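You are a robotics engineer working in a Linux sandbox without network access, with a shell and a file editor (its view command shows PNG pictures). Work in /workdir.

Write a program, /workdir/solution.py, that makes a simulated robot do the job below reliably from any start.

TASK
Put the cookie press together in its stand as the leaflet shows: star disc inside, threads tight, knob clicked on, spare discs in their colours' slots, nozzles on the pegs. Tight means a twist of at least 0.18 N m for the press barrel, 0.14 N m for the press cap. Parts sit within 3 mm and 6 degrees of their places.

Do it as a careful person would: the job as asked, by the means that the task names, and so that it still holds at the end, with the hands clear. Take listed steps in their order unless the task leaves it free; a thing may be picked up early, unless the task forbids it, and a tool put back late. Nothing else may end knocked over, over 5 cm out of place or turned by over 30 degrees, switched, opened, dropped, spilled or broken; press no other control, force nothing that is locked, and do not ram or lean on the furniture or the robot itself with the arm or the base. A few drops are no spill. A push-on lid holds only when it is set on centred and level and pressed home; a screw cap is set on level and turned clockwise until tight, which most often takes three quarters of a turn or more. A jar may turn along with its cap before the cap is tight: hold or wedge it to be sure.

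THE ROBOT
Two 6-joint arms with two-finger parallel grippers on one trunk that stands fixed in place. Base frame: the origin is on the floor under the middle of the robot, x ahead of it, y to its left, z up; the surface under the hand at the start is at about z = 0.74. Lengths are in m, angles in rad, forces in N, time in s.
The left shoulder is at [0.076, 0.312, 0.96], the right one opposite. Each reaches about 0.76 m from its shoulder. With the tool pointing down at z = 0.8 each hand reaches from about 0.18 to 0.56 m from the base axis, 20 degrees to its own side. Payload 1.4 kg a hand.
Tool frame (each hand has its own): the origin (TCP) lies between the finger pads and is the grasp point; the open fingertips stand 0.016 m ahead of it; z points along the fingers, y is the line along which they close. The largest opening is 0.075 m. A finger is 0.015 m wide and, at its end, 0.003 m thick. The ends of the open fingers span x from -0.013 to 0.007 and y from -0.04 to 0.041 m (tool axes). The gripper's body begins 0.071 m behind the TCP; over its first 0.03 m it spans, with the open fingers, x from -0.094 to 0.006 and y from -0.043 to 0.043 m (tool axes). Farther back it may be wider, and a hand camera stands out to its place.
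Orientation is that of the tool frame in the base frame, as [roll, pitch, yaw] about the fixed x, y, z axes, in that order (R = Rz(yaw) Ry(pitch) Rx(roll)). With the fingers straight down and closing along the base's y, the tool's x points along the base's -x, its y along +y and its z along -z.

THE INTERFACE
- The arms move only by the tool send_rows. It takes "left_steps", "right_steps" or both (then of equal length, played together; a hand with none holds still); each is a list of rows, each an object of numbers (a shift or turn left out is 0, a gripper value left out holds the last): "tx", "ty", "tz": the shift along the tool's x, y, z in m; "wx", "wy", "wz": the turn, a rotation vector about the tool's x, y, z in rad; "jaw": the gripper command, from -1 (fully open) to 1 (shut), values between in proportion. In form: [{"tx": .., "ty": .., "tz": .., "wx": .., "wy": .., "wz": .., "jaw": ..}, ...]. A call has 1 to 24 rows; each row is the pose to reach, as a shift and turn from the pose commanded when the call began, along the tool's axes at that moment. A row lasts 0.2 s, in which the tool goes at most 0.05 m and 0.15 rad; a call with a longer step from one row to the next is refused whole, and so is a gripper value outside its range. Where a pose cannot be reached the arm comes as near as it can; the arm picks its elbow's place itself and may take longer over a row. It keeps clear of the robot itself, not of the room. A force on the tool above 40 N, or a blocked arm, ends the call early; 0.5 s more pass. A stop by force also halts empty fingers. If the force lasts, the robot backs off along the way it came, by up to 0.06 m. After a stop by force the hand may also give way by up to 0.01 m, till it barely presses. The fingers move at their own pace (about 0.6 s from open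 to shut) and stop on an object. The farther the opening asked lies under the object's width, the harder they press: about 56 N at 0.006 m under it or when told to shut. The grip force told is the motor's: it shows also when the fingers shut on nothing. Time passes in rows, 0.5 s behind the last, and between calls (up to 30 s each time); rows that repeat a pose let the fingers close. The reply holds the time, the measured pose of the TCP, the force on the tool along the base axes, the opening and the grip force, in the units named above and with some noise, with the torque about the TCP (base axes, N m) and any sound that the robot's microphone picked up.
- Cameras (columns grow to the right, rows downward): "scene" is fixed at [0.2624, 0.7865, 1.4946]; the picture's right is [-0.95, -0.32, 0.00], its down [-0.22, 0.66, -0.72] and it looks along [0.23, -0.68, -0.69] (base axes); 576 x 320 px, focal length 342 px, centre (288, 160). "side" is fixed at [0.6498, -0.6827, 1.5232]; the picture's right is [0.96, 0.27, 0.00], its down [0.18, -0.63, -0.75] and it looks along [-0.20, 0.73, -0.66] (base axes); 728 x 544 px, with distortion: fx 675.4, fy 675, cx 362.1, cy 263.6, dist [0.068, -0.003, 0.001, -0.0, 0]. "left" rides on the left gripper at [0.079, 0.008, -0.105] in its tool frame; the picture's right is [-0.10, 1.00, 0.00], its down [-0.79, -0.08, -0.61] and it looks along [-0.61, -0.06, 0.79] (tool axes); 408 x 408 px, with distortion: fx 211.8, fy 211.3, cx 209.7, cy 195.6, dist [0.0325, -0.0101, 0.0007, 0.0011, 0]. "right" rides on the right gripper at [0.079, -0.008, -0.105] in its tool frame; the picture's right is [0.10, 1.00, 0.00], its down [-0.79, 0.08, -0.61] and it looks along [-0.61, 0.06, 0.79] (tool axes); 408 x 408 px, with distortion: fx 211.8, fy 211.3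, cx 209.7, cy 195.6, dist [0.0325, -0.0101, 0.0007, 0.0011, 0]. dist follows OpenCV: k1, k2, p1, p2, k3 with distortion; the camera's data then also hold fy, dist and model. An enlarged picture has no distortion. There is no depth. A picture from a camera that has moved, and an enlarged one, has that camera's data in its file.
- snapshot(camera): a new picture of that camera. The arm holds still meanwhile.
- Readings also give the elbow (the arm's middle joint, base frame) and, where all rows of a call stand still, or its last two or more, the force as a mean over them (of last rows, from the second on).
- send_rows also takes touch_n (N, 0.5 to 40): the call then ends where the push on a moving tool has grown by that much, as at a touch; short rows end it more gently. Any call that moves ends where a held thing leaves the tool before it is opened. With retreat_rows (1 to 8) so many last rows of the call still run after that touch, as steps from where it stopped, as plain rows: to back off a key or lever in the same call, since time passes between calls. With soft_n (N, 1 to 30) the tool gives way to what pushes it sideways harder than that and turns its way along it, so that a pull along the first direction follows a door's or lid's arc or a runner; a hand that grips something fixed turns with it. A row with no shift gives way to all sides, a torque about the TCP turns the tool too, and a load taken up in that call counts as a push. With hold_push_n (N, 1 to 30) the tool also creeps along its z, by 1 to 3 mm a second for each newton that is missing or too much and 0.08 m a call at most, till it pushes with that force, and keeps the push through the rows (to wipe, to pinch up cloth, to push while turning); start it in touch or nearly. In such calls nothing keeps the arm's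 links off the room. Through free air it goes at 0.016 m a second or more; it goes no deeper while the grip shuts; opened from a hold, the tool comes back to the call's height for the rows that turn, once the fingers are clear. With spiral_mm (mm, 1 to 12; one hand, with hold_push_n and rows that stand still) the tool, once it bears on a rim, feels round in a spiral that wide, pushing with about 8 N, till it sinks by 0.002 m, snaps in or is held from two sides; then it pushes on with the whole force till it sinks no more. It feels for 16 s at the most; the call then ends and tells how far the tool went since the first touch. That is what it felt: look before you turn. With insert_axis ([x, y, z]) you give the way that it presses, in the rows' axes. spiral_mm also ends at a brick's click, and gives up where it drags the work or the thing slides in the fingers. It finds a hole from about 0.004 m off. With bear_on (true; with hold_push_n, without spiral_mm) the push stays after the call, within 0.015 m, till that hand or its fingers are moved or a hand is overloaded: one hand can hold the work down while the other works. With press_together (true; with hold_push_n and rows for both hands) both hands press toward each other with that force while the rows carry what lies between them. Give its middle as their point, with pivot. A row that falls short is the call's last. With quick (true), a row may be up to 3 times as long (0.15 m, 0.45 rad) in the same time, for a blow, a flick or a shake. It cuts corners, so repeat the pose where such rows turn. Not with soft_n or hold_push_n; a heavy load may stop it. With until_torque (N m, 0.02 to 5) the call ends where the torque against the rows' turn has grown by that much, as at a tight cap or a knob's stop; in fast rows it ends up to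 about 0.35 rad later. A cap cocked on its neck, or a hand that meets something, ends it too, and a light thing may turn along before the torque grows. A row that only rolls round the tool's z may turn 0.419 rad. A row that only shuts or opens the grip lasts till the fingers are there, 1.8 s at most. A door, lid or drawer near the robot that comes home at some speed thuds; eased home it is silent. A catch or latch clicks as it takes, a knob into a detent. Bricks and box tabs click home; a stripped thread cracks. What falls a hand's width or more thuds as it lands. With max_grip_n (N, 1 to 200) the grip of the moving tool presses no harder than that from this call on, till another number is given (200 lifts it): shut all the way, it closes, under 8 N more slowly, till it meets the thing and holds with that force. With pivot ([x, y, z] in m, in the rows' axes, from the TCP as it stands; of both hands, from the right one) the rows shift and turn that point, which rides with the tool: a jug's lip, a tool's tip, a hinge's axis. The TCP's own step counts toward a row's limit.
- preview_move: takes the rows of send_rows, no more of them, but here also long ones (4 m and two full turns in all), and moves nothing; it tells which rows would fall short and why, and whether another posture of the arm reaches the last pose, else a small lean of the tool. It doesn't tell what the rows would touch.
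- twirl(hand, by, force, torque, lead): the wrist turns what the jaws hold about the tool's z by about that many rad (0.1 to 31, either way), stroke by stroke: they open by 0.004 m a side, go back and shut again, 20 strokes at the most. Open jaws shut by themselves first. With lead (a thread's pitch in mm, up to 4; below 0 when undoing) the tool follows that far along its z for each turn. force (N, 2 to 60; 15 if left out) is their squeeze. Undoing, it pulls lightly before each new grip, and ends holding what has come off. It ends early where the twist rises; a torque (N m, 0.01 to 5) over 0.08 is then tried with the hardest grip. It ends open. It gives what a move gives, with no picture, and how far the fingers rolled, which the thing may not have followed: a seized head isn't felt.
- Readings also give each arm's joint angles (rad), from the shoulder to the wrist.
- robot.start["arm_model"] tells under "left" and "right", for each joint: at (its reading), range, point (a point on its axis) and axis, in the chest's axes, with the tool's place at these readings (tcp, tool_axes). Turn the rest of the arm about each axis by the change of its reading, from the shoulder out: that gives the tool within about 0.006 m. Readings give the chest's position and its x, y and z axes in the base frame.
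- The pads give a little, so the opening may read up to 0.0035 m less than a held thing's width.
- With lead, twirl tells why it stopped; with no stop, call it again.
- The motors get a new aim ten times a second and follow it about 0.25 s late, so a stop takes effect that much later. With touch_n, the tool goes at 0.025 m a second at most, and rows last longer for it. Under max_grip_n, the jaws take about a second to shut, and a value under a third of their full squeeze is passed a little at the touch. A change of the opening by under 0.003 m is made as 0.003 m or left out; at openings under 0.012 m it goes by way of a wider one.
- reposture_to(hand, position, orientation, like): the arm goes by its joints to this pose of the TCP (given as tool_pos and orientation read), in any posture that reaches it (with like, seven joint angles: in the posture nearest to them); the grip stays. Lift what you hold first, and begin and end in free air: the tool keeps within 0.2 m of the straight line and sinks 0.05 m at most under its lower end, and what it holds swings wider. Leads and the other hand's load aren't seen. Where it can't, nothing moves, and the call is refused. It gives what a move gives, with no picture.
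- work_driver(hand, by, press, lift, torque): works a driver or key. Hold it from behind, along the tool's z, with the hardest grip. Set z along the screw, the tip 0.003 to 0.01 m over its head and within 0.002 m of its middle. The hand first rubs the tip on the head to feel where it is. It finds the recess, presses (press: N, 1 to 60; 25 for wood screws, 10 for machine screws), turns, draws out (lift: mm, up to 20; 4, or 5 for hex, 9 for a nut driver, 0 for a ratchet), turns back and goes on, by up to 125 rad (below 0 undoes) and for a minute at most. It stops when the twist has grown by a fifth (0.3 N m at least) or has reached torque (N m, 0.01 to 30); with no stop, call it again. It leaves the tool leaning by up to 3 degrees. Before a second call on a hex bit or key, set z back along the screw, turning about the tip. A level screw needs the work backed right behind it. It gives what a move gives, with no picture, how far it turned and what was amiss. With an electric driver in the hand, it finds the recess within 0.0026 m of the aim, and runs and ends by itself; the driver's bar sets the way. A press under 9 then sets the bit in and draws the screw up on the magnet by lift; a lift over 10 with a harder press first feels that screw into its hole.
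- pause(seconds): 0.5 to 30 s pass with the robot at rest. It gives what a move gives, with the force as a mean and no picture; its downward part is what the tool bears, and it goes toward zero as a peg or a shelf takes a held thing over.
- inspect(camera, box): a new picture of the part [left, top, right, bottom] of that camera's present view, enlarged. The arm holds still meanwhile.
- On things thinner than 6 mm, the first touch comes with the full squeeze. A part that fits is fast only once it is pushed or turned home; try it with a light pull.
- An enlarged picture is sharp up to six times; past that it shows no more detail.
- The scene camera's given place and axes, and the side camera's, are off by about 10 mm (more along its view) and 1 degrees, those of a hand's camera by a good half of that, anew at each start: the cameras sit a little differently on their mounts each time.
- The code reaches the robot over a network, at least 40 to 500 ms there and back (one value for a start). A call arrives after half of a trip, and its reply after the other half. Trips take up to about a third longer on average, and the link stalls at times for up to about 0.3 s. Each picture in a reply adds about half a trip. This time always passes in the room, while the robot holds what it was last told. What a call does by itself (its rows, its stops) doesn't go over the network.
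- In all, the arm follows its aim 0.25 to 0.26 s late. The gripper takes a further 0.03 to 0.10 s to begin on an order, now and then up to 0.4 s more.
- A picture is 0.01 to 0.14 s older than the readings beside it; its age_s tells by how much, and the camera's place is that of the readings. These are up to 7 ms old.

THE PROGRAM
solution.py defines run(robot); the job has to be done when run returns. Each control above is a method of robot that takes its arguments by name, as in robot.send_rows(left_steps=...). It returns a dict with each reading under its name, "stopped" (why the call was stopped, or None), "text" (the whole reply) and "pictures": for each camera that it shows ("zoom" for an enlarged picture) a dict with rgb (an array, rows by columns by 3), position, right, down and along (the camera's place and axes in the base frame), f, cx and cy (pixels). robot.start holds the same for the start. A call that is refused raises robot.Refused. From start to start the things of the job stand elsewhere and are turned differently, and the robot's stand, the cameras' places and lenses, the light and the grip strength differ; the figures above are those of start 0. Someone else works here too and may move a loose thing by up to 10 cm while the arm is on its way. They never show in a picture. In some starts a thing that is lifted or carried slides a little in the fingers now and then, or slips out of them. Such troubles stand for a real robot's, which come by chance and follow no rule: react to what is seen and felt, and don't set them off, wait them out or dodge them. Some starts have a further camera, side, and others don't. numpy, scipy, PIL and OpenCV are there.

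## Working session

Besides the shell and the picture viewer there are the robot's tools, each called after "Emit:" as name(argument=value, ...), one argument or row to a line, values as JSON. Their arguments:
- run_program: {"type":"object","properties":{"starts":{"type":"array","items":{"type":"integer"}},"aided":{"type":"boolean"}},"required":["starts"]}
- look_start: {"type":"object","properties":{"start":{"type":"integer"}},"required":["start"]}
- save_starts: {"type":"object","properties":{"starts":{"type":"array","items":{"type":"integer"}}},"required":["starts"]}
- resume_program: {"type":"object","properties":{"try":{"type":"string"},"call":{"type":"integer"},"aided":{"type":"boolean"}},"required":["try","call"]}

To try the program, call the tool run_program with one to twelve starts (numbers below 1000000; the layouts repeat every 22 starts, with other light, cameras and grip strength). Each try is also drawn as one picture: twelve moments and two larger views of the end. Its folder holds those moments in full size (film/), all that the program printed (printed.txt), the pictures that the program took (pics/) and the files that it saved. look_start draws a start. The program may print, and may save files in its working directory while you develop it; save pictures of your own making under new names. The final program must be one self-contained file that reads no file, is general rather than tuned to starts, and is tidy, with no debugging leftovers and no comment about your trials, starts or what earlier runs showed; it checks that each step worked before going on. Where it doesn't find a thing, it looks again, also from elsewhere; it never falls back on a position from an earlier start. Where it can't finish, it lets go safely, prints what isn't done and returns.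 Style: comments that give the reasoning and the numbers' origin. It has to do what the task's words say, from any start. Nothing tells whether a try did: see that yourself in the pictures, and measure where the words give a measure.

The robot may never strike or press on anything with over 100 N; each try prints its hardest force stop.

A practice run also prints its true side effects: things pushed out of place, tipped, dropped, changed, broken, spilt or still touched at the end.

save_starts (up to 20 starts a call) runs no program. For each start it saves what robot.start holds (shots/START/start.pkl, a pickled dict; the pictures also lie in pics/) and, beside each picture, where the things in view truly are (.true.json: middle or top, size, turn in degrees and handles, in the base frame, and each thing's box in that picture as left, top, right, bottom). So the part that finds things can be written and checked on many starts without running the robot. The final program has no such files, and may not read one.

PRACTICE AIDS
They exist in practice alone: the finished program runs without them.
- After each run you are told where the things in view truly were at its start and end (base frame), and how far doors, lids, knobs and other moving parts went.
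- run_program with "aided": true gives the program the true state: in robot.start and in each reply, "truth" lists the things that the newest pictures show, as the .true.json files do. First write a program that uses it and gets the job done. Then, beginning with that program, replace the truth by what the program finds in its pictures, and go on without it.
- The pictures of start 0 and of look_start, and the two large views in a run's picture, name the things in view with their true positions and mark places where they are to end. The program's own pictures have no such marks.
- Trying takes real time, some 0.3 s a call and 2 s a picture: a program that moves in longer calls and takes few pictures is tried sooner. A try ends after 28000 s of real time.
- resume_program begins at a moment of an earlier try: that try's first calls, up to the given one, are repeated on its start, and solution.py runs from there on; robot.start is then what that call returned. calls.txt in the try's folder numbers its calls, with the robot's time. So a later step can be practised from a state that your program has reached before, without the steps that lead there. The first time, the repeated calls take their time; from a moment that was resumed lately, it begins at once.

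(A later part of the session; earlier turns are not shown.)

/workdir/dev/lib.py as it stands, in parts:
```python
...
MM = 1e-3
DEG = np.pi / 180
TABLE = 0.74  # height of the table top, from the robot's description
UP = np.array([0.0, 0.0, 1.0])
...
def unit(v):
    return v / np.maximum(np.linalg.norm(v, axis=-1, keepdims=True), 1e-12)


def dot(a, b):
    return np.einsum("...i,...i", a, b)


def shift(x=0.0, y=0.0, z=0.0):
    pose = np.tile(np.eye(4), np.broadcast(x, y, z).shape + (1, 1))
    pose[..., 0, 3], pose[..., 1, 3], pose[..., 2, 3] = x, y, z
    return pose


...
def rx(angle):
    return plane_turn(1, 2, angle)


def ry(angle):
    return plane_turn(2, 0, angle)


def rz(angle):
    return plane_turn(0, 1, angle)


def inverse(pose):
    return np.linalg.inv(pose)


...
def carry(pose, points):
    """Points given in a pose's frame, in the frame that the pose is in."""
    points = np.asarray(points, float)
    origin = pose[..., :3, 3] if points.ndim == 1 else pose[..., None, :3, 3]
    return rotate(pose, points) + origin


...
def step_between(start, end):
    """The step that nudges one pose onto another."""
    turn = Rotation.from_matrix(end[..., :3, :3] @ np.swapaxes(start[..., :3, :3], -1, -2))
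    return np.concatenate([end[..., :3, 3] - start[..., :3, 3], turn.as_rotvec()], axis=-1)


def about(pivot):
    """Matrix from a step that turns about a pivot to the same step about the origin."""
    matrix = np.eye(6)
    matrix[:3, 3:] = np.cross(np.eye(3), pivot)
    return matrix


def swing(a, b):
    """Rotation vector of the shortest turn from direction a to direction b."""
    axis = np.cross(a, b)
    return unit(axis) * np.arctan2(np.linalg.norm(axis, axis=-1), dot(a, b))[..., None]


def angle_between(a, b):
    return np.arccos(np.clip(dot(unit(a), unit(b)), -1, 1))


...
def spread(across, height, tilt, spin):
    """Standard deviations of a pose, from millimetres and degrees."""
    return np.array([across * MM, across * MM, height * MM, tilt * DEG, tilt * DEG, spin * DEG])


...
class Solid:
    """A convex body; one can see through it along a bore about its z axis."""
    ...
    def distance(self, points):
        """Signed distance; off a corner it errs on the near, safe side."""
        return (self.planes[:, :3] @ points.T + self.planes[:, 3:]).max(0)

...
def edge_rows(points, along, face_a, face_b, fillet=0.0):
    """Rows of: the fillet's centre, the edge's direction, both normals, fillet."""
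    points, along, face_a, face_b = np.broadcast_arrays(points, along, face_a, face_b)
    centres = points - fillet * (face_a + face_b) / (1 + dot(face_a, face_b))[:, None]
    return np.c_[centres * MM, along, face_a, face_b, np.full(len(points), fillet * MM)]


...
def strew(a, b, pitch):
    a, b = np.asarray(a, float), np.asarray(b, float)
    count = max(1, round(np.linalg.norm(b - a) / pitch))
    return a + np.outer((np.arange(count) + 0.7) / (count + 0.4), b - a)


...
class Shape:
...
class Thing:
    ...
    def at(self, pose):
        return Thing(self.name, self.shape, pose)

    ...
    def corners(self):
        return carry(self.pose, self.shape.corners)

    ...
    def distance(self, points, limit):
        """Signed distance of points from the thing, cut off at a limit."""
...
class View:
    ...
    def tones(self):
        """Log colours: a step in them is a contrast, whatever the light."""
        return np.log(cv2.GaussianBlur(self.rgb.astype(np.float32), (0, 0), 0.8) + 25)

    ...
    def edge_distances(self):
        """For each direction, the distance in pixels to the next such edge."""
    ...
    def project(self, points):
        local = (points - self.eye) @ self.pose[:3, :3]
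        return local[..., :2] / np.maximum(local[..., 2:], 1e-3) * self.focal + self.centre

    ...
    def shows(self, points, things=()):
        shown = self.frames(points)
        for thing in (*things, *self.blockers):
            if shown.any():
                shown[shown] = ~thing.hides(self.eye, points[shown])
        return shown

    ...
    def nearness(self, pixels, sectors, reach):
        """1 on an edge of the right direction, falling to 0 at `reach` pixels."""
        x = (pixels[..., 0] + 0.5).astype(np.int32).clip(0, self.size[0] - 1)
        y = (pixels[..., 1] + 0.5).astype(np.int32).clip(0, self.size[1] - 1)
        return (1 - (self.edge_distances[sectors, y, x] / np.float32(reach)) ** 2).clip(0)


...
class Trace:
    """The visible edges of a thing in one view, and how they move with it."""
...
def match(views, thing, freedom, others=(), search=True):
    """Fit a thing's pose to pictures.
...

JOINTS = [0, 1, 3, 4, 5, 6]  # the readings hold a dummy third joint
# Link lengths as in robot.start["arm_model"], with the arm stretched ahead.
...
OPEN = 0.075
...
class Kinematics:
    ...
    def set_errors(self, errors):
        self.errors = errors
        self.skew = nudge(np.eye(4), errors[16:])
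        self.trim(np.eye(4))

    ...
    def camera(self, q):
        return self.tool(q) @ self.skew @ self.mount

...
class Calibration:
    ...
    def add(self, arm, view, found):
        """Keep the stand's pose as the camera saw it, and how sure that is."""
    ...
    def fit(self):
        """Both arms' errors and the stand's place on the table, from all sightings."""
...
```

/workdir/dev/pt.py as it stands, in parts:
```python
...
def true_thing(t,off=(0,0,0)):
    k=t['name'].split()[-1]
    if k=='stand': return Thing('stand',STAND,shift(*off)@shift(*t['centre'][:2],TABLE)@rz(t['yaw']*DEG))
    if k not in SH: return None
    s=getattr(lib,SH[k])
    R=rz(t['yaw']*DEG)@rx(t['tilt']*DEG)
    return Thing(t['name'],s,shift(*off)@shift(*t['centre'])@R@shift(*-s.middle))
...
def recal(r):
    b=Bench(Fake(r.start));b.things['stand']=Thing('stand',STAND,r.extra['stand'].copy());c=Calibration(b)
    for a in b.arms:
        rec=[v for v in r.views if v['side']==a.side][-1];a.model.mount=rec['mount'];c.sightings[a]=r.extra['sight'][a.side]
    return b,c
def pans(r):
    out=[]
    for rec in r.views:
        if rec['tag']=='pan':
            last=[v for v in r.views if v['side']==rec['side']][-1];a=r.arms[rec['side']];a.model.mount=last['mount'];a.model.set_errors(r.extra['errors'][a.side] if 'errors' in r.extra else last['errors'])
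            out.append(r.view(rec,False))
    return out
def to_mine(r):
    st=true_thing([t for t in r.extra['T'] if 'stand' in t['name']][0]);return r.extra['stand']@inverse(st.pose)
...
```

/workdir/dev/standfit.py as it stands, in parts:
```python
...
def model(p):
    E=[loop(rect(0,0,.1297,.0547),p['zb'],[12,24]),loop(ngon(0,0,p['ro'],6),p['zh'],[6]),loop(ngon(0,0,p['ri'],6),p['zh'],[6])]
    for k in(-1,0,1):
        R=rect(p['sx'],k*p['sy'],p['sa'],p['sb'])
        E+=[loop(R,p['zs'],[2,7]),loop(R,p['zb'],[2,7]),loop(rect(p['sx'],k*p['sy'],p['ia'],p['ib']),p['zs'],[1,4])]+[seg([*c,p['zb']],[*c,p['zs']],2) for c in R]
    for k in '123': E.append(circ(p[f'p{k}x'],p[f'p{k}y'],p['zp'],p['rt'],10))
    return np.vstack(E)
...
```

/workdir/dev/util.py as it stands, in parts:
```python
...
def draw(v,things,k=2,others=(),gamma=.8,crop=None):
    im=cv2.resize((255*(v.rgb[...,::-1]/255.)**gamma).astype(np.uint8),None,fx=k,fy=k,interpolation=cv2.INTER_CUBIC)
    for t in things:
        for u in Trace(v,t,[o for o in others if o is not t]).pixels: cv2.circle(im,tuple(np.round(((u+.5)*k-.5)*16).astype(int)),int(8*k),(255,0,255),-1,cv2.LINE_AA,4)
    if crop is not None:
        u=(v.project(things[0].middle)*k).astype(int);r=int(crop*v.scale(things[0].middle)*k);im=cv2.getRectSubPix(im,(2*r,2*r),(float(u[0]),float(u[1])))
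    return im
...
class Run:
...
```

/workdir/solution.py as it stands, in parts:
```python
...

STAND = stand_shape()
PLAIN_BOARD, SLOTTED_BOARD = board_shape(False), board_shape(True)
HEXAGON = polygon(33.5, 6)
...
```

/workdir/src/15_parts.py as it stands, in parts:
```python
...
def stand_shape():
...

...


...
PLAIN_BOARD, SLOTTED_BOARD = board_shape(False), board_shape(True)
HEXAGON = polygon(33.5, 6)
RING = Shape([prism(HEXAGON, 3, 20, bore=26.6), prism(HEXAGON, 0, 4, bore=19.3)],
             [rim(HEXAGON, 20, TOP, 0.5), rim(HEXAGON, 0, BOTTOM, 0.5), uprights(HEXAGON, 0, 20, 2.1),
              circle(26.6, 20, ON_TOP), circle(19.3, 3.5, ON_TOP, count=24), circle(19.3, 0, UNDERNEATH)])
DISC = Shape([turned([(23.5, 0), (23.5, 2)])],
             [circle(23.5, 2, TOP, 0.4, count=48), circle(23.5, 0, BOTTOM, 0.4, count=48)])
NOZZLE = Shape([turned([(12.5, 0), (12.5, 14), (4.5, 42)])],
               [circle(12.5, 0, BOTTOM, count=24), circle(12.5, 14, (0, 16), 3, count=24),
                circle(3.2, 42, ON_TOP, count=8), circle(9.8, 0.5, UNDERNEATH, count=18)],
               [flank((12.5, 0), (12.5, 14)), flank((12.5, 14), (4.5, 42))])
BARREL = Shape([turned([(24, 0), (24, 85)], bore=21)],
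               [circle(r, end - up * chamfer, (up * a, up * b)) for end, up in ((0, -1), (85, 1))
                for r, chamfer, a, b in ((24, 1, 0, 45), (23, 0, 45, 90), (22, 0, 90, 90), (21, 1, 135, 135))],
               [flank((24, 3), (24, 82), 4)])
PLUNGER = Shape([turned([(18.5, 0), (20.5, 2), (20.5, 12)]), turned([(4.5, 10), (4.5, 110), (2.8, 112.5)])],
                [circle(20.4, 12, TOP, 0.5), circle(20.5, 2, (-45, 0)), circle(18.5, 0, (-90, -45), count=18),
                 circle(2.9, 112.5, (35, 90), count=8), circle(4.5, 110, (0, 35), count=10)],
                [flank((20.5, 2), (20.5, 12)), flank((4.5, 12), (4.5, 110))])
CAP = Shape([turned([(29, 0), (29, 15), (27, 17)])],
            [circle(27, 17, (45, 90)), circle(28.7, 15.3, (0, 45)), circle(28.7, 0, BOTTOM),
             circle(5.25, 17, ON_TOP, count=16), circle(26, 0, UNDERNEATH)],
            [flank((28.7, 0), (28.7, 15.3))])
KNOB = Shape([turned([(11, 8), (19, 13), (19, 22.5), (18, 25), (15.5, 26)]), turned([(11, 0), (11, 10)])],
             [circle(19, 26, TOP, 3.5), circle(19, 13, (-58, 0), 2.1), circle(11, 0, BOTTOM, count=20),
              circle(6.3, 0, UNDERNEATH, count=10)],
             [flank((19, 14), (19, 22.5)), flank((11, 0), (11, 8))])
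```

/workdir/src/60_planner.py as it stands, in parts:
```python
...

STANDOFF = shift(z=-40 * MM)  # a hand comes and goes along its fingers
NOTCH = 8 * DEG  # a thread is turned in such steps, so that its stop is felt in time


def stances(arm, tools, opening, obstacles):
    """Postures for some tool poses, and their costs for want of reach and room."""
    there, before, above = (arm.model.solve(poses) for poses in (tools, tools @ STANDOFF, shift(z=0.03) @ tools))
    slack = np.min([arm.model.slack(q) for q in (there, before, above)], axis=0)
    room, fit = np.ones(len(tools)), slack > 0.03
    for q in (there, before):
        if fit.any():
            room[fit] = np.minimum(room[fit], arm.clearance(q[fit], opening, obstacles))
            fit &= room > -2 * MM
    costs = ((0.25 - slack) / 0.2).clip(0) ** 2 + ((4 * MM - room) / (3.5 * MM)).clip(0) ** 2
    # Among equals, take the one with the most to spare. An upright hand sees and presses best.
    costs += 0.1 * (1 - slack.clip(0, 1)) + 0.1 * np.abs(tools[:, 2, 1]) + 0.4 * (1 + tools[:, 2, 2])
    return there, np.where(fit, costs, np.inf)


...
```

```bash
cd /workdir; python3 - <<'E'
def sub(f,a,b):
    s=open(f).read();assert s.count(a)==1,(f,a,s.count(a));open(f,'w').write(s.replace(a,b))
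sub('src/15_parts.py','''STAND = stand_shape()
''','''def leaflet_shape():
    """A card on a prop, leaning back 30 degrees from the middle of its lower edge."""
    outline = np.array([(55, 210, 95), (0, 210, 0), (0, -210, 0), (55, -210, 95)])
    front = unit(np.array([-95, 0, 55]))
    return Shape([Solid([(x, y, z) for x, z in ((0, 0), (153, 265), (193, 0)) for y in (-210, 210)])],
                 [edge_rows(strew(a, b, np.linalg.norm(b - a) / 25), unit(b - a), front, front)
                  for a, b in zip(outline, outline[1:])])


STAND, LEAFLET = stand_shape(), leaflet_shape()
''')
s=open('src/60_planner.py').read()
i=s.index('PLAY = ');j=s.index('def stances')
body=s[i:j]
open('src/60_planner.py','w').write(s[:i]+'''STANDOFF = shift(z=-40 * MM)  # a hand comes and goes along its fingers
NOTCH = 8 * DEG  # a thread is turned in such steps, so that its stop is felt in time


'''+s[j:])
E
cat > src/35_kinds.py <<'E'
# --------------------------------------------------------------------------
# What is known of each kind of part: how it may lie and how it may be held.
# --------------------------------------------------------------------------

PLAY = 11 * MM  # how much wider than a part the fingers open


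@dataclass(eq=False)
class Grip:
    tool: np.ndarray  # in the part's frame
    width: float
    cost: float = 0.0

    @property
    def opening(self):
        return min(self.width + PLAY, OPEN)


def side_grips(width, height, depth, cost=0.0, leans=(-180, 180)):
    """Grips across the axis; the pads touch `depth` ahead of the TCP, the tips are at 16."""
    return [Grip(shift(z=height * MM) @ ry(np.pi - lean * DEG) @ shift(z=-depth * MM), width * MM, cost)
            for lean in np.arange(*leans, 7.5)]


def end_grip(length, depth, cost=0.0):
    """A grip along the axis, which lies `depth` ahead of the TCP."""
    return Grip(shift(z=length * MM / 2) @ rx(np.pi / 2) @ shift(z=-depth * MM), length * MM, cost)


def upended(thing):
    return thing.at(thing.pose @ shift(*thing.shape.middle) @ rx(np.pi) @ shift(*-thing.shape.middle))


def resting(shape, tilt):
    """The pose of a tilted shape that lies on z = 0 with its middle over the origin."""
    pose = ry(tilt * DEG) @ rz(np.pi / 2) @ shift(*-shape.middle)
    return shift(z=-carry(pose, shape.corners)[:, 2].min()) @ pose


@dataclass(eq=False)
class Kind:
    shape: Shape
    colour: str
    rests: tuple  # tilts at which it comes to rest: the usual ones, then the others
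    steady: tuple  # tilts at which it may be set down on the table
    squeeze: float  # N
    grips: list
    sides: int = 36
    reversible: bool = False

    @cached_property
    def turns(self):
        """The turns that leave the part as it is."""
        spins = Thing("spins", self.shape, rz(np.arange(self.sides) * 2 * np.pi / self.sides))
        return np.vstack([spins.pose, upended(spins).pose]) if self.reversible else spins.pose

    def offset(self, part, goal):
        """The shortest step, about its middle, that lays a part on a goal."""
        goals = goal.pose @ self.turns
        turns = swing(part.axis, goals[:, :3, 2]) if self.sides > 6 else step_between(part.pose, goals)[:, 3:]
        return np.r_[goal.middle - part.middle, turns[dot(turns, turns).argmin()]]


def disc_kind(colour):
    grips = [end_grip(2, 23), *side_grips(47, 1, 11.5, 0.1, (-90, 90)), *side_grips(47, 1, 15, 0.6, (0, 1))]
    return Kind(DISC, colour, ((0,), (25, 90)), (), 20, grips, reversible=True)


NOZZLES = ["first nozzle", "second nozzle", "third nozzle"]
# The big ones come first, since they hide the others. The push fits need a hard squeeze.
KINDS = {
    "barrel": Kind(BARREL, "steel", ((90,), (0,)), (0, 90), 30, side_grips(48, 62, 3) + side_grips(48, 42, 6, 0.1)),
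    "plunger": Kind(PLUNGER, "steel", ((0,), (99,)), (0, 99), 50, side_grips(9, 100, 7) + side_grips(9, 55, 10)),
    "ring": Kind(RING, "steel", ((0, 180), (90,)), (0,), 25,
                 side_grips(58, 19, 10, 0, (-90, 90)) + side_grips(58, 7, 10, 0, (90, 270)), sides=6),
    "cap": Kind(CAP, "steel", ((0, 180), (18, 90, 162)), (0,), 25,
                side_grips(58, 12, 9, 0, (-90, 90)) + side_grips(58, 5, 9, 0, (90, 270))),
    "red disc": disc_kind("red"), "green disc": disc_kind("green"), "blue disc": disc_kind("blue"),
    "star disc": disc_kind("yellow"),
    "knob": Kind(KNOB, "black", ((0, 180), (58, 90)), (0,), 45, side_grips(38, 18, 5) + side_grips(38, 16, 11, 0.3)),
    **dict.fromkeys(NOZZLES, Kind(NOZZLE, "steel", ((0,), (106,)), (0, 106), 15,
                                  [*side_grips(25, 13, 10), *side_grips(25, 12, 14, 0.5), end_grip(42, 12, 1.5)])),
}


E
cat > src/50_survey.py <<'E'
# --------------------------------------------------------------------------
# Finding things: shapes are slid over the table in panoramas from both hands.
# --------------------------------------------------------------------------

REACH = ((0.24, 0.76), (-0.5, 0.68))  # the part of the table that is searched
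# Log of red and of blue over green, as the hand cameras show them.
HUES = {"red": (1.3, -0.1), "green": (-0.6, -0.65), "blue": (-0.45, 0.3), "yellow": (0.25, -1.1),
        "wood": (0.25, -0.4), "grey": (0.03, -0.08)}


def grid(xs, ys):
    return np.array([(x, y, 0.0) for x in xs for y in ys])


def hue_names(tones):
    hues = tones[..., ::2] - tones[..., 1:2]
    return np.array(list(HUES))[np.linalg.norm(hues[..., None, :] - list(HUES.values()), axis=-1).argmin(-1)]


def rests_of(shape, tilts, sides, pitch):
    """Resting poses at headings so close that the shape's ends are two pitches apart."""
    return [rz(turn) @ resting(shape, tilt) for tilt in tilts
            for turn in np.arange(0, 2 * np.pi / (1 if tilt % 180 else sides), 2.4 * pitch / shape.radius)]


def scan(views, name, shape, rests, pitch, others=(), area=REACH):
    """The likeliest places of a shape on the table, the boards and the stand."""
    slides = grid(*[pitch * np.arange(-7, 8)] * 2)
    slabs = [Thing(o.name, Shape(o.shape.solids[:1]), o.pose) for o in others if o.name not in KINDS]
    found = []
    for cell in grid(*(np.arange(low + 7 * pitch, high + 7 * pitch, 15 * pitch) for low, high in area)):
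        places = cell + slides + TABLE * UP
        for slab in slabs:
            places[slab.distance(places + 3 * MM * UP, 0.01) < 0, 2] = slab.corners[:, 2].max()
        shown = [view.shows(places + 0.015 * UP, others) for view in views]
        for rest in rests:
            hits, looks = np.zeros(len(places)), 0.5  # a place that one view alone shows counts less
            for view, seen in zip(views, shown):
                trace = Trace(view, Thing(name, shape, shift(*places[seen].mean(0)) @ rest)) if seen.any() else None
                if trace and trace.count > 10:
                    some = slice(None, None, trace.count // 45 + 1)
                    pixels = view.project(trace.points[some] + (places[seen] - places[seen].mean(0))[:, None])
                    hits[seen] += view.nearness(pixels, trace.sectors[some], 1.2 * pitch * trace.scale).mean(1)
                    looks = looks + seen
            best = np.argmax(hits / looks)
            found.append(((hits / looks)[best], Thing(name, shape, shift(*places[best]) @ rest)))
    return [thing for _, thing in sorted(found, key=lambda entry: -entry[0])]


E
cat > dev/t21.py <<'E'
from pt import *
np.set_printoptions(precision=2,suppress=True,linewidth=220)
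for key in [(16,3),(16,5),(16,7),(16,13)][:int(sys.argv[1])]:
    r=Run(key);V=pans(r);M=to_mine(r);T=r.extra['T'];known=[Thing('stand',STAND,r.extra['stand'])]
    def go(name,shape,rests,pitch,fr,area=REACH,n=6):
        t0=time.time();C=scan(V,name,shape,rests,pitch,known,area);t1=time.time()
        ms=[match(V,c,fr,known) for c in C[:n]];ms=[match(V,m.thing,fr*.5,known,False) for m in ms];m=max(ms,key=lambda m:m.score)
        d=[(np.linalg.norm((carry(M,t['centre'])-m.thing.middle)[:3]),t['name'],t.get('tilt')) for t in T]
        print(key,name,len(rests),'%.1f %.1f s'%(t1-t0,time.time()-t1),np.array([m.score for m in ms]),'%.1f'%(min(d)[0]*1000),min(d)[1:],round(angle_between(m.thing.axis,UP)/DEG),m.count)
        return m
    known.append(go('leaflet',LEAFLET,[rz(a*DEG) for a in range(-15,16,3)],8*MM,spread(8,.1,.1,2),((.6,.85),(-.2,.35))).thing);print(known[-1].middle)
    for k in range(2): known.append(go('board',PLAIN_BOARD,rests_of(PLAIN_BOARD,(0,),4,8*MM),8*MM,spread(8,.3,.1,4)).thing)
    for n,k in KINDS.items():
        if n in('red disc','green disc','blue disc'): continue
        for tilts in k.rests:
            m=go(n,k.shape,rests_of(k.shape,tilts,k.sides,4*MM),4*MM,spread(3,3,6,6))
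            if m.score>.6: known.append(m.thing);break
E
cd dev; time python3 t21.py 2
```

```text
(16, 3) leaflet 11 2.1 0.3 s [0.56 0.57 0.56 0.45 0.59 0.57] 376.6 ('icing nozzle', 106) 0 87
[0.97 0.19 0.87]
(16, 3) board 13 1.9 0.3 s [0.55 0.55 0.55 0.37 0.38 0.38] 7.4 ('slotted drying board', 0) 0 312
(16, 3) board 13 1.9 0.3 s [0.43 0.37 0.42 0.42 0.38 0.38] 12.4 ('slotted drying board', 0) 0 299
(16, 3) barrel 32 16.7 0.4 s [0.57 0.57 0.57 0.58 0.57 0.57] 7.8 ('press barrel', 90) 89 354
(16, 3) barrel 1 0.8 0.4 s [0.37 0.32 0.3  0.23 0.25 0.19] 226.5 ('press knob', 0) 15 619
(16, 3) plunger 2 1.3 0.3 s [0.25 0.28 0.29 0.26 0.28 0.23] 69.2 ('striped tea towel', None) 3 254
(16, 3) plunger 39 20.1 0.2 s [0.74 0.67 0.65 0.66 0.73 0.64] 2.9 ('press plunger', 99) 99 218
(16, 3) ring 8 4.4 0.3 s [0.79 0.8  0.58 0.49 0.49 0.58] 6.1 ('six-sided press ring', 0) 1 231
(16, 3) cap 2 1.2 0.3 s [0.68 0.7  0.47 0.56 0.26 0.29] 6.0 ('six-sided press ring', 0) 178 113
(16, 3) star disc 1 0.8 0.3 s [0.49 0.47 0.42 0.41 0.34 0.39] 3.3 ('star disc', 0) 2 165
(16, 3) star disc 32 13.7 0.3 s [0.63 0.65 0.37 0.37 0.77 0.37] 207.5 ('press knob', 0) 38 186
(16, 3) knob 2 1.2 0.2 s [0.4  0.3  0.32 0.3  0.57 0.31] 2.0 ('press knob', 0) 4 118
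(16, 3) knob 30 12.9 0.2 s [0.62 0.4  0.49 0.43 0.36 0.43] 13.2 ('heart disc', 90) 47 108
(16, 3) first nozzle 1 0.7 0.2 s [0.79 0.63 0.64 0.29 0.36 0.29] 7.0 ('icing nozzle', 0) 1 93
(16, 3) second nozzle 1 0.7 0.2 s [0.63 0.64 0.29 0.36 0.29 0.23] 8.6 ('icing nozzle', 0) 3 91
(16, 3) third nozzle 1 0.7 0.2 s [0.29 0.36 0.29 0.23 0.36 0.35] 57.0 ('striped tea towel', None) 4 92
(16, 3) third nozzle 16 6.6 0.2 s [0.64 0.37 0.37 0.31 0.37 0.49] 8.6 ('icing nozzle', 106) 106 200
(16, 5) leaflet 11 1.7 0.3 s [0.57 0.57 0.56 0.57 0.56 0.6 ] 263.9 ('icing nozzle', 106) 0 197
[0.81 0.04 0.87]
(16, 5) board 13 1.6 0.3 s [0.49 0.49 0.58 0.58 0.49 0.49] 2.3 ('plain drying board', 0) 0 258
(16, 5) board 13 1.7 0.3 s [0.49 0.49 0.49 0.49 0.34 0.34] 7.2 ('slotted drying board', 0) 0 281
(16, 5) barrel 32 15.0 0.4 s [0.52 0.53 0.44 0.3  0.31 0.32] 13.0 ('press barrel', 103) 78 303
(16, 5) barrel 1 0.7 0.4 s [0.35 0.35 0.25 0.23 0.24 0.22] 65.0 ('icing nozzle', 0) 2 357
(16, 5) plunger 2 1.1 0.3 s [0.66 0.65 0.27 0.27 0.27 0.29] 4.0 ('press plunger', 0) 1 342
(16, 5) ring 8 3.8 0.3 s [0.62 0.62 0.53 0.47 0.49 0.62] 1.6 ('six-sided press ring', 0) 1 298
(16, 5) cap 2 1.0 0.3 s [0.53 0.45 0.64 0.55 0.48 0.35] 3.0 ('six-sided press ring', 0) 176 70
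(16, 5) star disc 1 0.6 0.2 s [0.75 0.55 0.75 0.39 0.5  0.37] 4.6 ('star disc', 0) 1 140
(16, 5) knob 2 1.1 0.2 s [0.55 0.28 0.31 0.36 0.46 0.39] 6.0 ('press knob', 0) 7 124
(16, 5) knob 30 11.8 0.3 s [0.46 0.49 0.44 0.49 0.51 0.42] 17.4 ('bar disc', 90) 55 160
(16, 5) first nozzle 1 0.6 0.2 s [0.67 0.71 0.42 0.39 0.33 0.29] 1.9 ('icing nozzle', 0) 2 91
(16, 5) second nozzle 1 0.6 0.2 s [0.67 0.42 0.39 0.33 0.29 0.31] 2.4 ('icing nozzle', 0) 1 92
(16, 5) third nozzle 1 0.7 0.2 s [0.42 0.39 0.33 0.29 0.31 0.3 ] 70.6 ('striped tea towel', None) 5 92
(16, 5) third nozzle 16 6.7 0.3 s [0.43 0.34 0.4  0.34 0.29 0.33] 1.2 ('icing nozzle', 106) 99 174
real	2m26.198s
user	2m34.641s
sys	0m0.564s
```

```bash
cd /workdir/dev; cat > t22.py <<'E'
from pt import *
np.set_printoptions(precision=2,suppress=True,linewidth=220)
for key in [(16,3),(16,5),(16,7),(16,13)]:
    r=Run(key);T=r.extra['T'];b,c=recal(r)
    for a in b.arms: a.model.set_errors(r.extra['errors'][a.side])
    recs=[x for x in r.views if x['tag']=='pan'];V=pans(r)
    def report(tag):
        st=b.things['stand'];M=st.pose@inverse(true_thing([t for t in T if 'stand' in t['name']][0]).pose);out=[]
        for t in T:
            th=true_thing(t) if t.get('tilt',9)<2 and 'stand' not in t['name'] else None
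            if th:
                th=th.at(M@th.pose);m=match(V,th,spread(4,4,2,4));s=[match([v],m.thing,spread(1,1,1,1)) for v in V]
                out.append('%s %.2f/%.2f %.0f'%(t['name'].split()[-1],m.score,sum(x.score*x.count for x in s)/sum(x.count for x in s),np.linalg.norm(m.thing.middle-th.middle)*1000))
        print(key,tag,' | '.join(out))
    report('raw ')
    for rec,v in zip(recs,V):
        a=b.arms[rec['side']=='right'];a.readings.update(rec['readings']);st=b.things['stand']
        f=match([v],st,about(v.eye-st.middle)*spread(3,3,.9,.9));f=match([v],f.thing,spread(3,3,2,1))
        print('   ',round(f.score,2),f.count,(f.thing.middle-st.middle)*1000)
        if f.score>.45 and f.count>150: c.add(a,v,f)
    c.fit()
    for rec,v in zip(recs,V): v.pose=b.arms[rec['side']=='right'].model.camera(rec['q'])
    report('fit ')
    for v in V:
        st=b.things['stand'];f=match([v],st,about(v.eye-st.middle)*spread(.7,.7,.2,.2))
        if f.score>.45: v.pose=st.pose@inverse(f.thing.pose)@v.pose
    report('reg ')
E
python3 t22.py
```

```text
(16, 3) raw  ring 0.80/0.81 6 | disc 0.49/0.65 3 | nozzle 0.63/0.63 8 | nozzle 0.77/0.78 7 | knob 0.51/0.55 4
    0.86 406 [-0.31  3.4  -1.47]
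    0.84 399 [-0.07 -0.76 -0.11]
    0.0 0 [0. 0. 0.]
    0.92 404 [ 0.35 -1.28 -0.71]
(16, 3) fit  ring 0.81/0.81 4 | disc 0.51/0.64 4 | nozzle 0.66/0.66 5 | nozzle 0.78/0.78 4 | knob 0.52/0.56 5
(16, 3) reg  ring 0.73/0.79 1 | disc 0.51/0.67 3 | nozzle 0.64/0.67 1 | nozzle 0.76/0.78 1 | knob 0.50/0.57 3
(16, 5) raw  ring 0.63/0.81 2 | disc 0.76/0.84 4 | plunger 0.65/0.86 4 | nozzle 0.69/0.73 2 | nozzle 0.69/0.79 2 | cap 0.53/0.79 3 | knob 0.45/0.48 7
    0.87 57 [2.92 2.12 0.03]
    0.87 410 [-0.48  0.99 -0.25]
    0.89 161 [ 0.23 -3.1  -1.75]
    0.93 381 [ 0.31 -0.17 -1.38]
(16, 5) fit  ring 0.62/0.81 1 | disc 0.80/0.84 3 | plunger 0.74/0.87 2 | nozzle 0.69/0.73 2 | nozzle 0.68/0.77 2 | cap 0.54/0.79 2 | knob 0.48/0.51 4
(16, 5) reg  ring 0.69/0.81 2 | disc 0.83/0.83 2 | plunger 0.82/0.86 2 | nozzle 0.73/0.76 3 | nozzle 0.75/0.80 2 | cap 0.63/0.79 3 | knob 0.52/0.55 4
(16, 7) raw  ring 0.79/0.79 4 | disc 0.60/0.75 2 | plunger 0.50/0.69 3 | nozzle 0.82/0.84 4 | nozzle 0.77/0.79 5 | cap 0.64/0.68 4
    0.87 397 [-0.51  1.41 -1.51]
    0.86 410 [-0.29 -0.51 -0.23]
    0.98 27 [ 1.78 -1.9  -1.12]
    0.87 404 [ 0.16  0.2  -0.66]
(16, 7) fit  ring 0.78/0.78 3 | disc 0.59/0.75 1 | plunger 0.51/0.69 2 | nozzle 0.83/0.83 3 | nozzle 0.78/0.78 3 | cap 0.63/0.69 2
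(16, 7) reg  ring 0.76/0.77 1 | disc 0.59/0.76 2 | plunger 0.68/0.70 1 | nozzle 0.83/0.84 1 | nozzle 0.77/0.78 2 | cap 0.64/0.70 2
(16, 13) raw  ring 0.78/0.79 1 | disc 0.74/0.80 5 | nozzle 0.70/0.80 2 | nozzle 0.81/0.82 2 | knob 0.51/0.54 7
    0.82 398 [-0.15 -0.49 -2.26]
    0.83 409 [ 0.48 -0.59 -0.45]
    0.86 57 [ 0.81 -3.71 -5.79]
    0.87 410 [-0.5  -1.65 -0.88]
(16, 13) fit  ring 0.78/0.78 1 | disc 0.70/0.80 5 | nozzle 0.74/0.80 1 | nozzle 0.80/0.82 2 | knob 0.47/0.53 6
(16, 13) reg  ring 0.76/0.79 1 | disc 0.70/0.79 1 | nozzle 0.78/0.80 0 | nozzle 0.78/0.82 2 | knob 0.53/0.56 1
```

```bash
cd /workdir/dev; cat >> pt.py <<'E'
def regpans(r):
    b,c=recal(r)
    for a in b.arms: a.model.set_errors(r.extra['errors'][a.side])
    recs=[x for x in r.views if x['tag']=='pan'];V=pans(r)
    for rec,v in zip(recs,V):
        a=b.arms[rec['side']=='right'];a.readings.update(rec['readings']);st=b.things['stand']
        f=match([v],st,about(v.eye-st.middle)*spread(3,3,.9,.9));f=match([v],f.thing,spread(3,3,2,1))
        if f.score>.45 and f.count>150: c.add(a,v,f)
    c.fit();st=b.things['stand']
    for rec,v in zip(recs,V):
        v.pose=b.arms[rec['side']=='right'].model.camera(rec['q']);f=match([v],st,about(v.eye-st.middle)*spread(.7,.7,.2,.2))
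        if f.score>.45: v.pose=st.pose@inverse(f.thing.pose)@v.pose
    r.extra['stand']=st.pose
    return V,b
E
python3 - <<'E'
from pt import *
r=Run((16,3));V,b=regpans(r);M=to_mine(r)
L=Thing('leaflet',LEAFLET,M@shift(.774,.088,TABLE)@rz(-1*DEG)@shift(-.0965));m=match(V,L,spread(3,.1,.1,1));print(m.score,step_between(L.pose,m.thing.pose)*1000)
t=[t for t in r.extra['T'] if 'plain' in t['name']][0];B=Thing('b',PLAIN_BOARD,M@shift(*t['centre'][:2],TABLE)@rz(t['yaw']*DEG));mb=match(V,B,spread(3,.1,.1,1));print(mb.score,step_between(B.pose,mb.thing.pose)*1000,t)
a=draw(V[1],[m.thing],2)[::-1,::-1][0:340,900:2100];c=draw(V[0],[mb.thing],2)[::-1,::-1][280:1020,900:2100]
e=(V[0].edge_distances.min(0)==0)[::-1,::-1][:540,200:1400].astype(np.uint8)*255
cv2.imwrite('m.png',np.vstack([a,c,np.dstack([e]*3)]))
E
```

```text
0.6432987142363349 [ 2.272  1.806  0.055  1.145  0.372 16.768]
0.5071395328751798 [-1.353 -0.863 -0.009  0.244  0.176  1.652] {'name': 'plain drying board', 'centre': [0.509, 0.408, 0.745], 'size': [0.21, 0.21, 0.01], 'yaw': -100.0, 'tilt': 0, 'foot_top_z': [0.74, 0.75], 'box': [232, 181, 334, 247]}
```

View /workdir/dev/m.png

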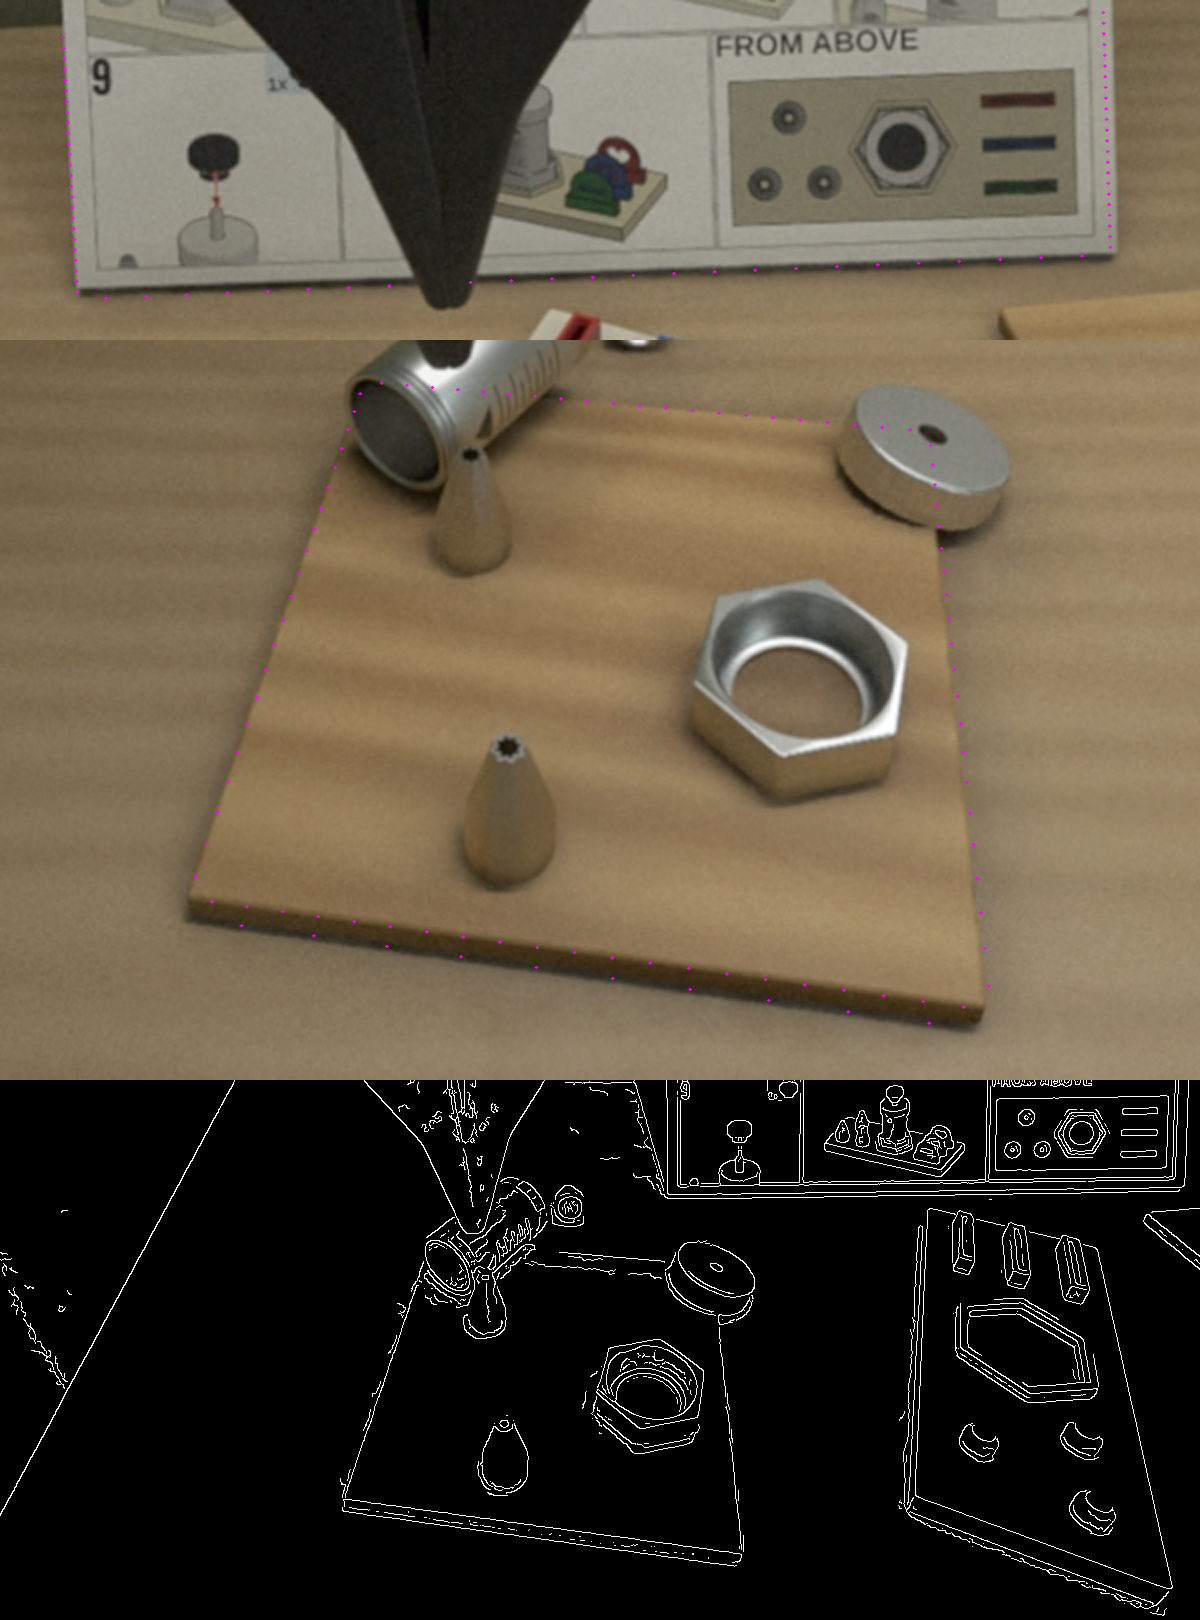

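```bash
cd /workdir; ls; wc -l src/*.py dev/*.py
```

```text
dev
pics
runs
shots
solution.py
src
start0
   117 src/00_head.py
   212 src/10_shapes.py
    79 src/15_parts.py
   224 src/20_vision.py
   367 src/30_arm.py
    85 src/35_kinds.py
   108 src/40_bench.py
    78 src/45_calibration.py
    49 src/50_survey.py
   139 src/60_planner.py
    51 src/65_eyes.py
   153 src/70_hands.py
    70 src/80_job.py
    70 dev/base.py
    10 dev/build.py
    62 dev/hooks.py
    37 dev/kin0.py
    22 dev/lag.py
    15 dev/lg.py
  1735 dev/lib.py
    22 dev/m1.py
    18 dev/m2.py
    13 dev/m3.py
    53 dev/m4.py
    99 dev/m5.py
     9 dev/m6.py
    15 dev/mont.py
    96 dev/pt.py
    75 dev/standfit.py
    18 dev/summ.py
    19 dev/t1.py
    11 dev/t10.py
    10 dev/t11.py
    14 dev/t12.py
    12 dev/t13.py
     8 dev/t14.py
    11 dev/t15.py
    17 dev/t16.py
     7 dev/t17.py
    16 dev/t18.py
    13 dev/t19.py
    11 dev/t2.py
    39 dev/t20.py
    17 dev/t21.py
    27 dev/t22.py
    18 dev/t3.py
    22 dev/t4.py
    12 dev/t5.py
    12 dev/t6.py
     7 dev/t7.py
     5 dev/t8.py
    38 dev/t9.py
    39 dev/util.py
    56 dev/vis0.py
     9 dev/vw.py
    25 dev/world.py
  4576 total
```

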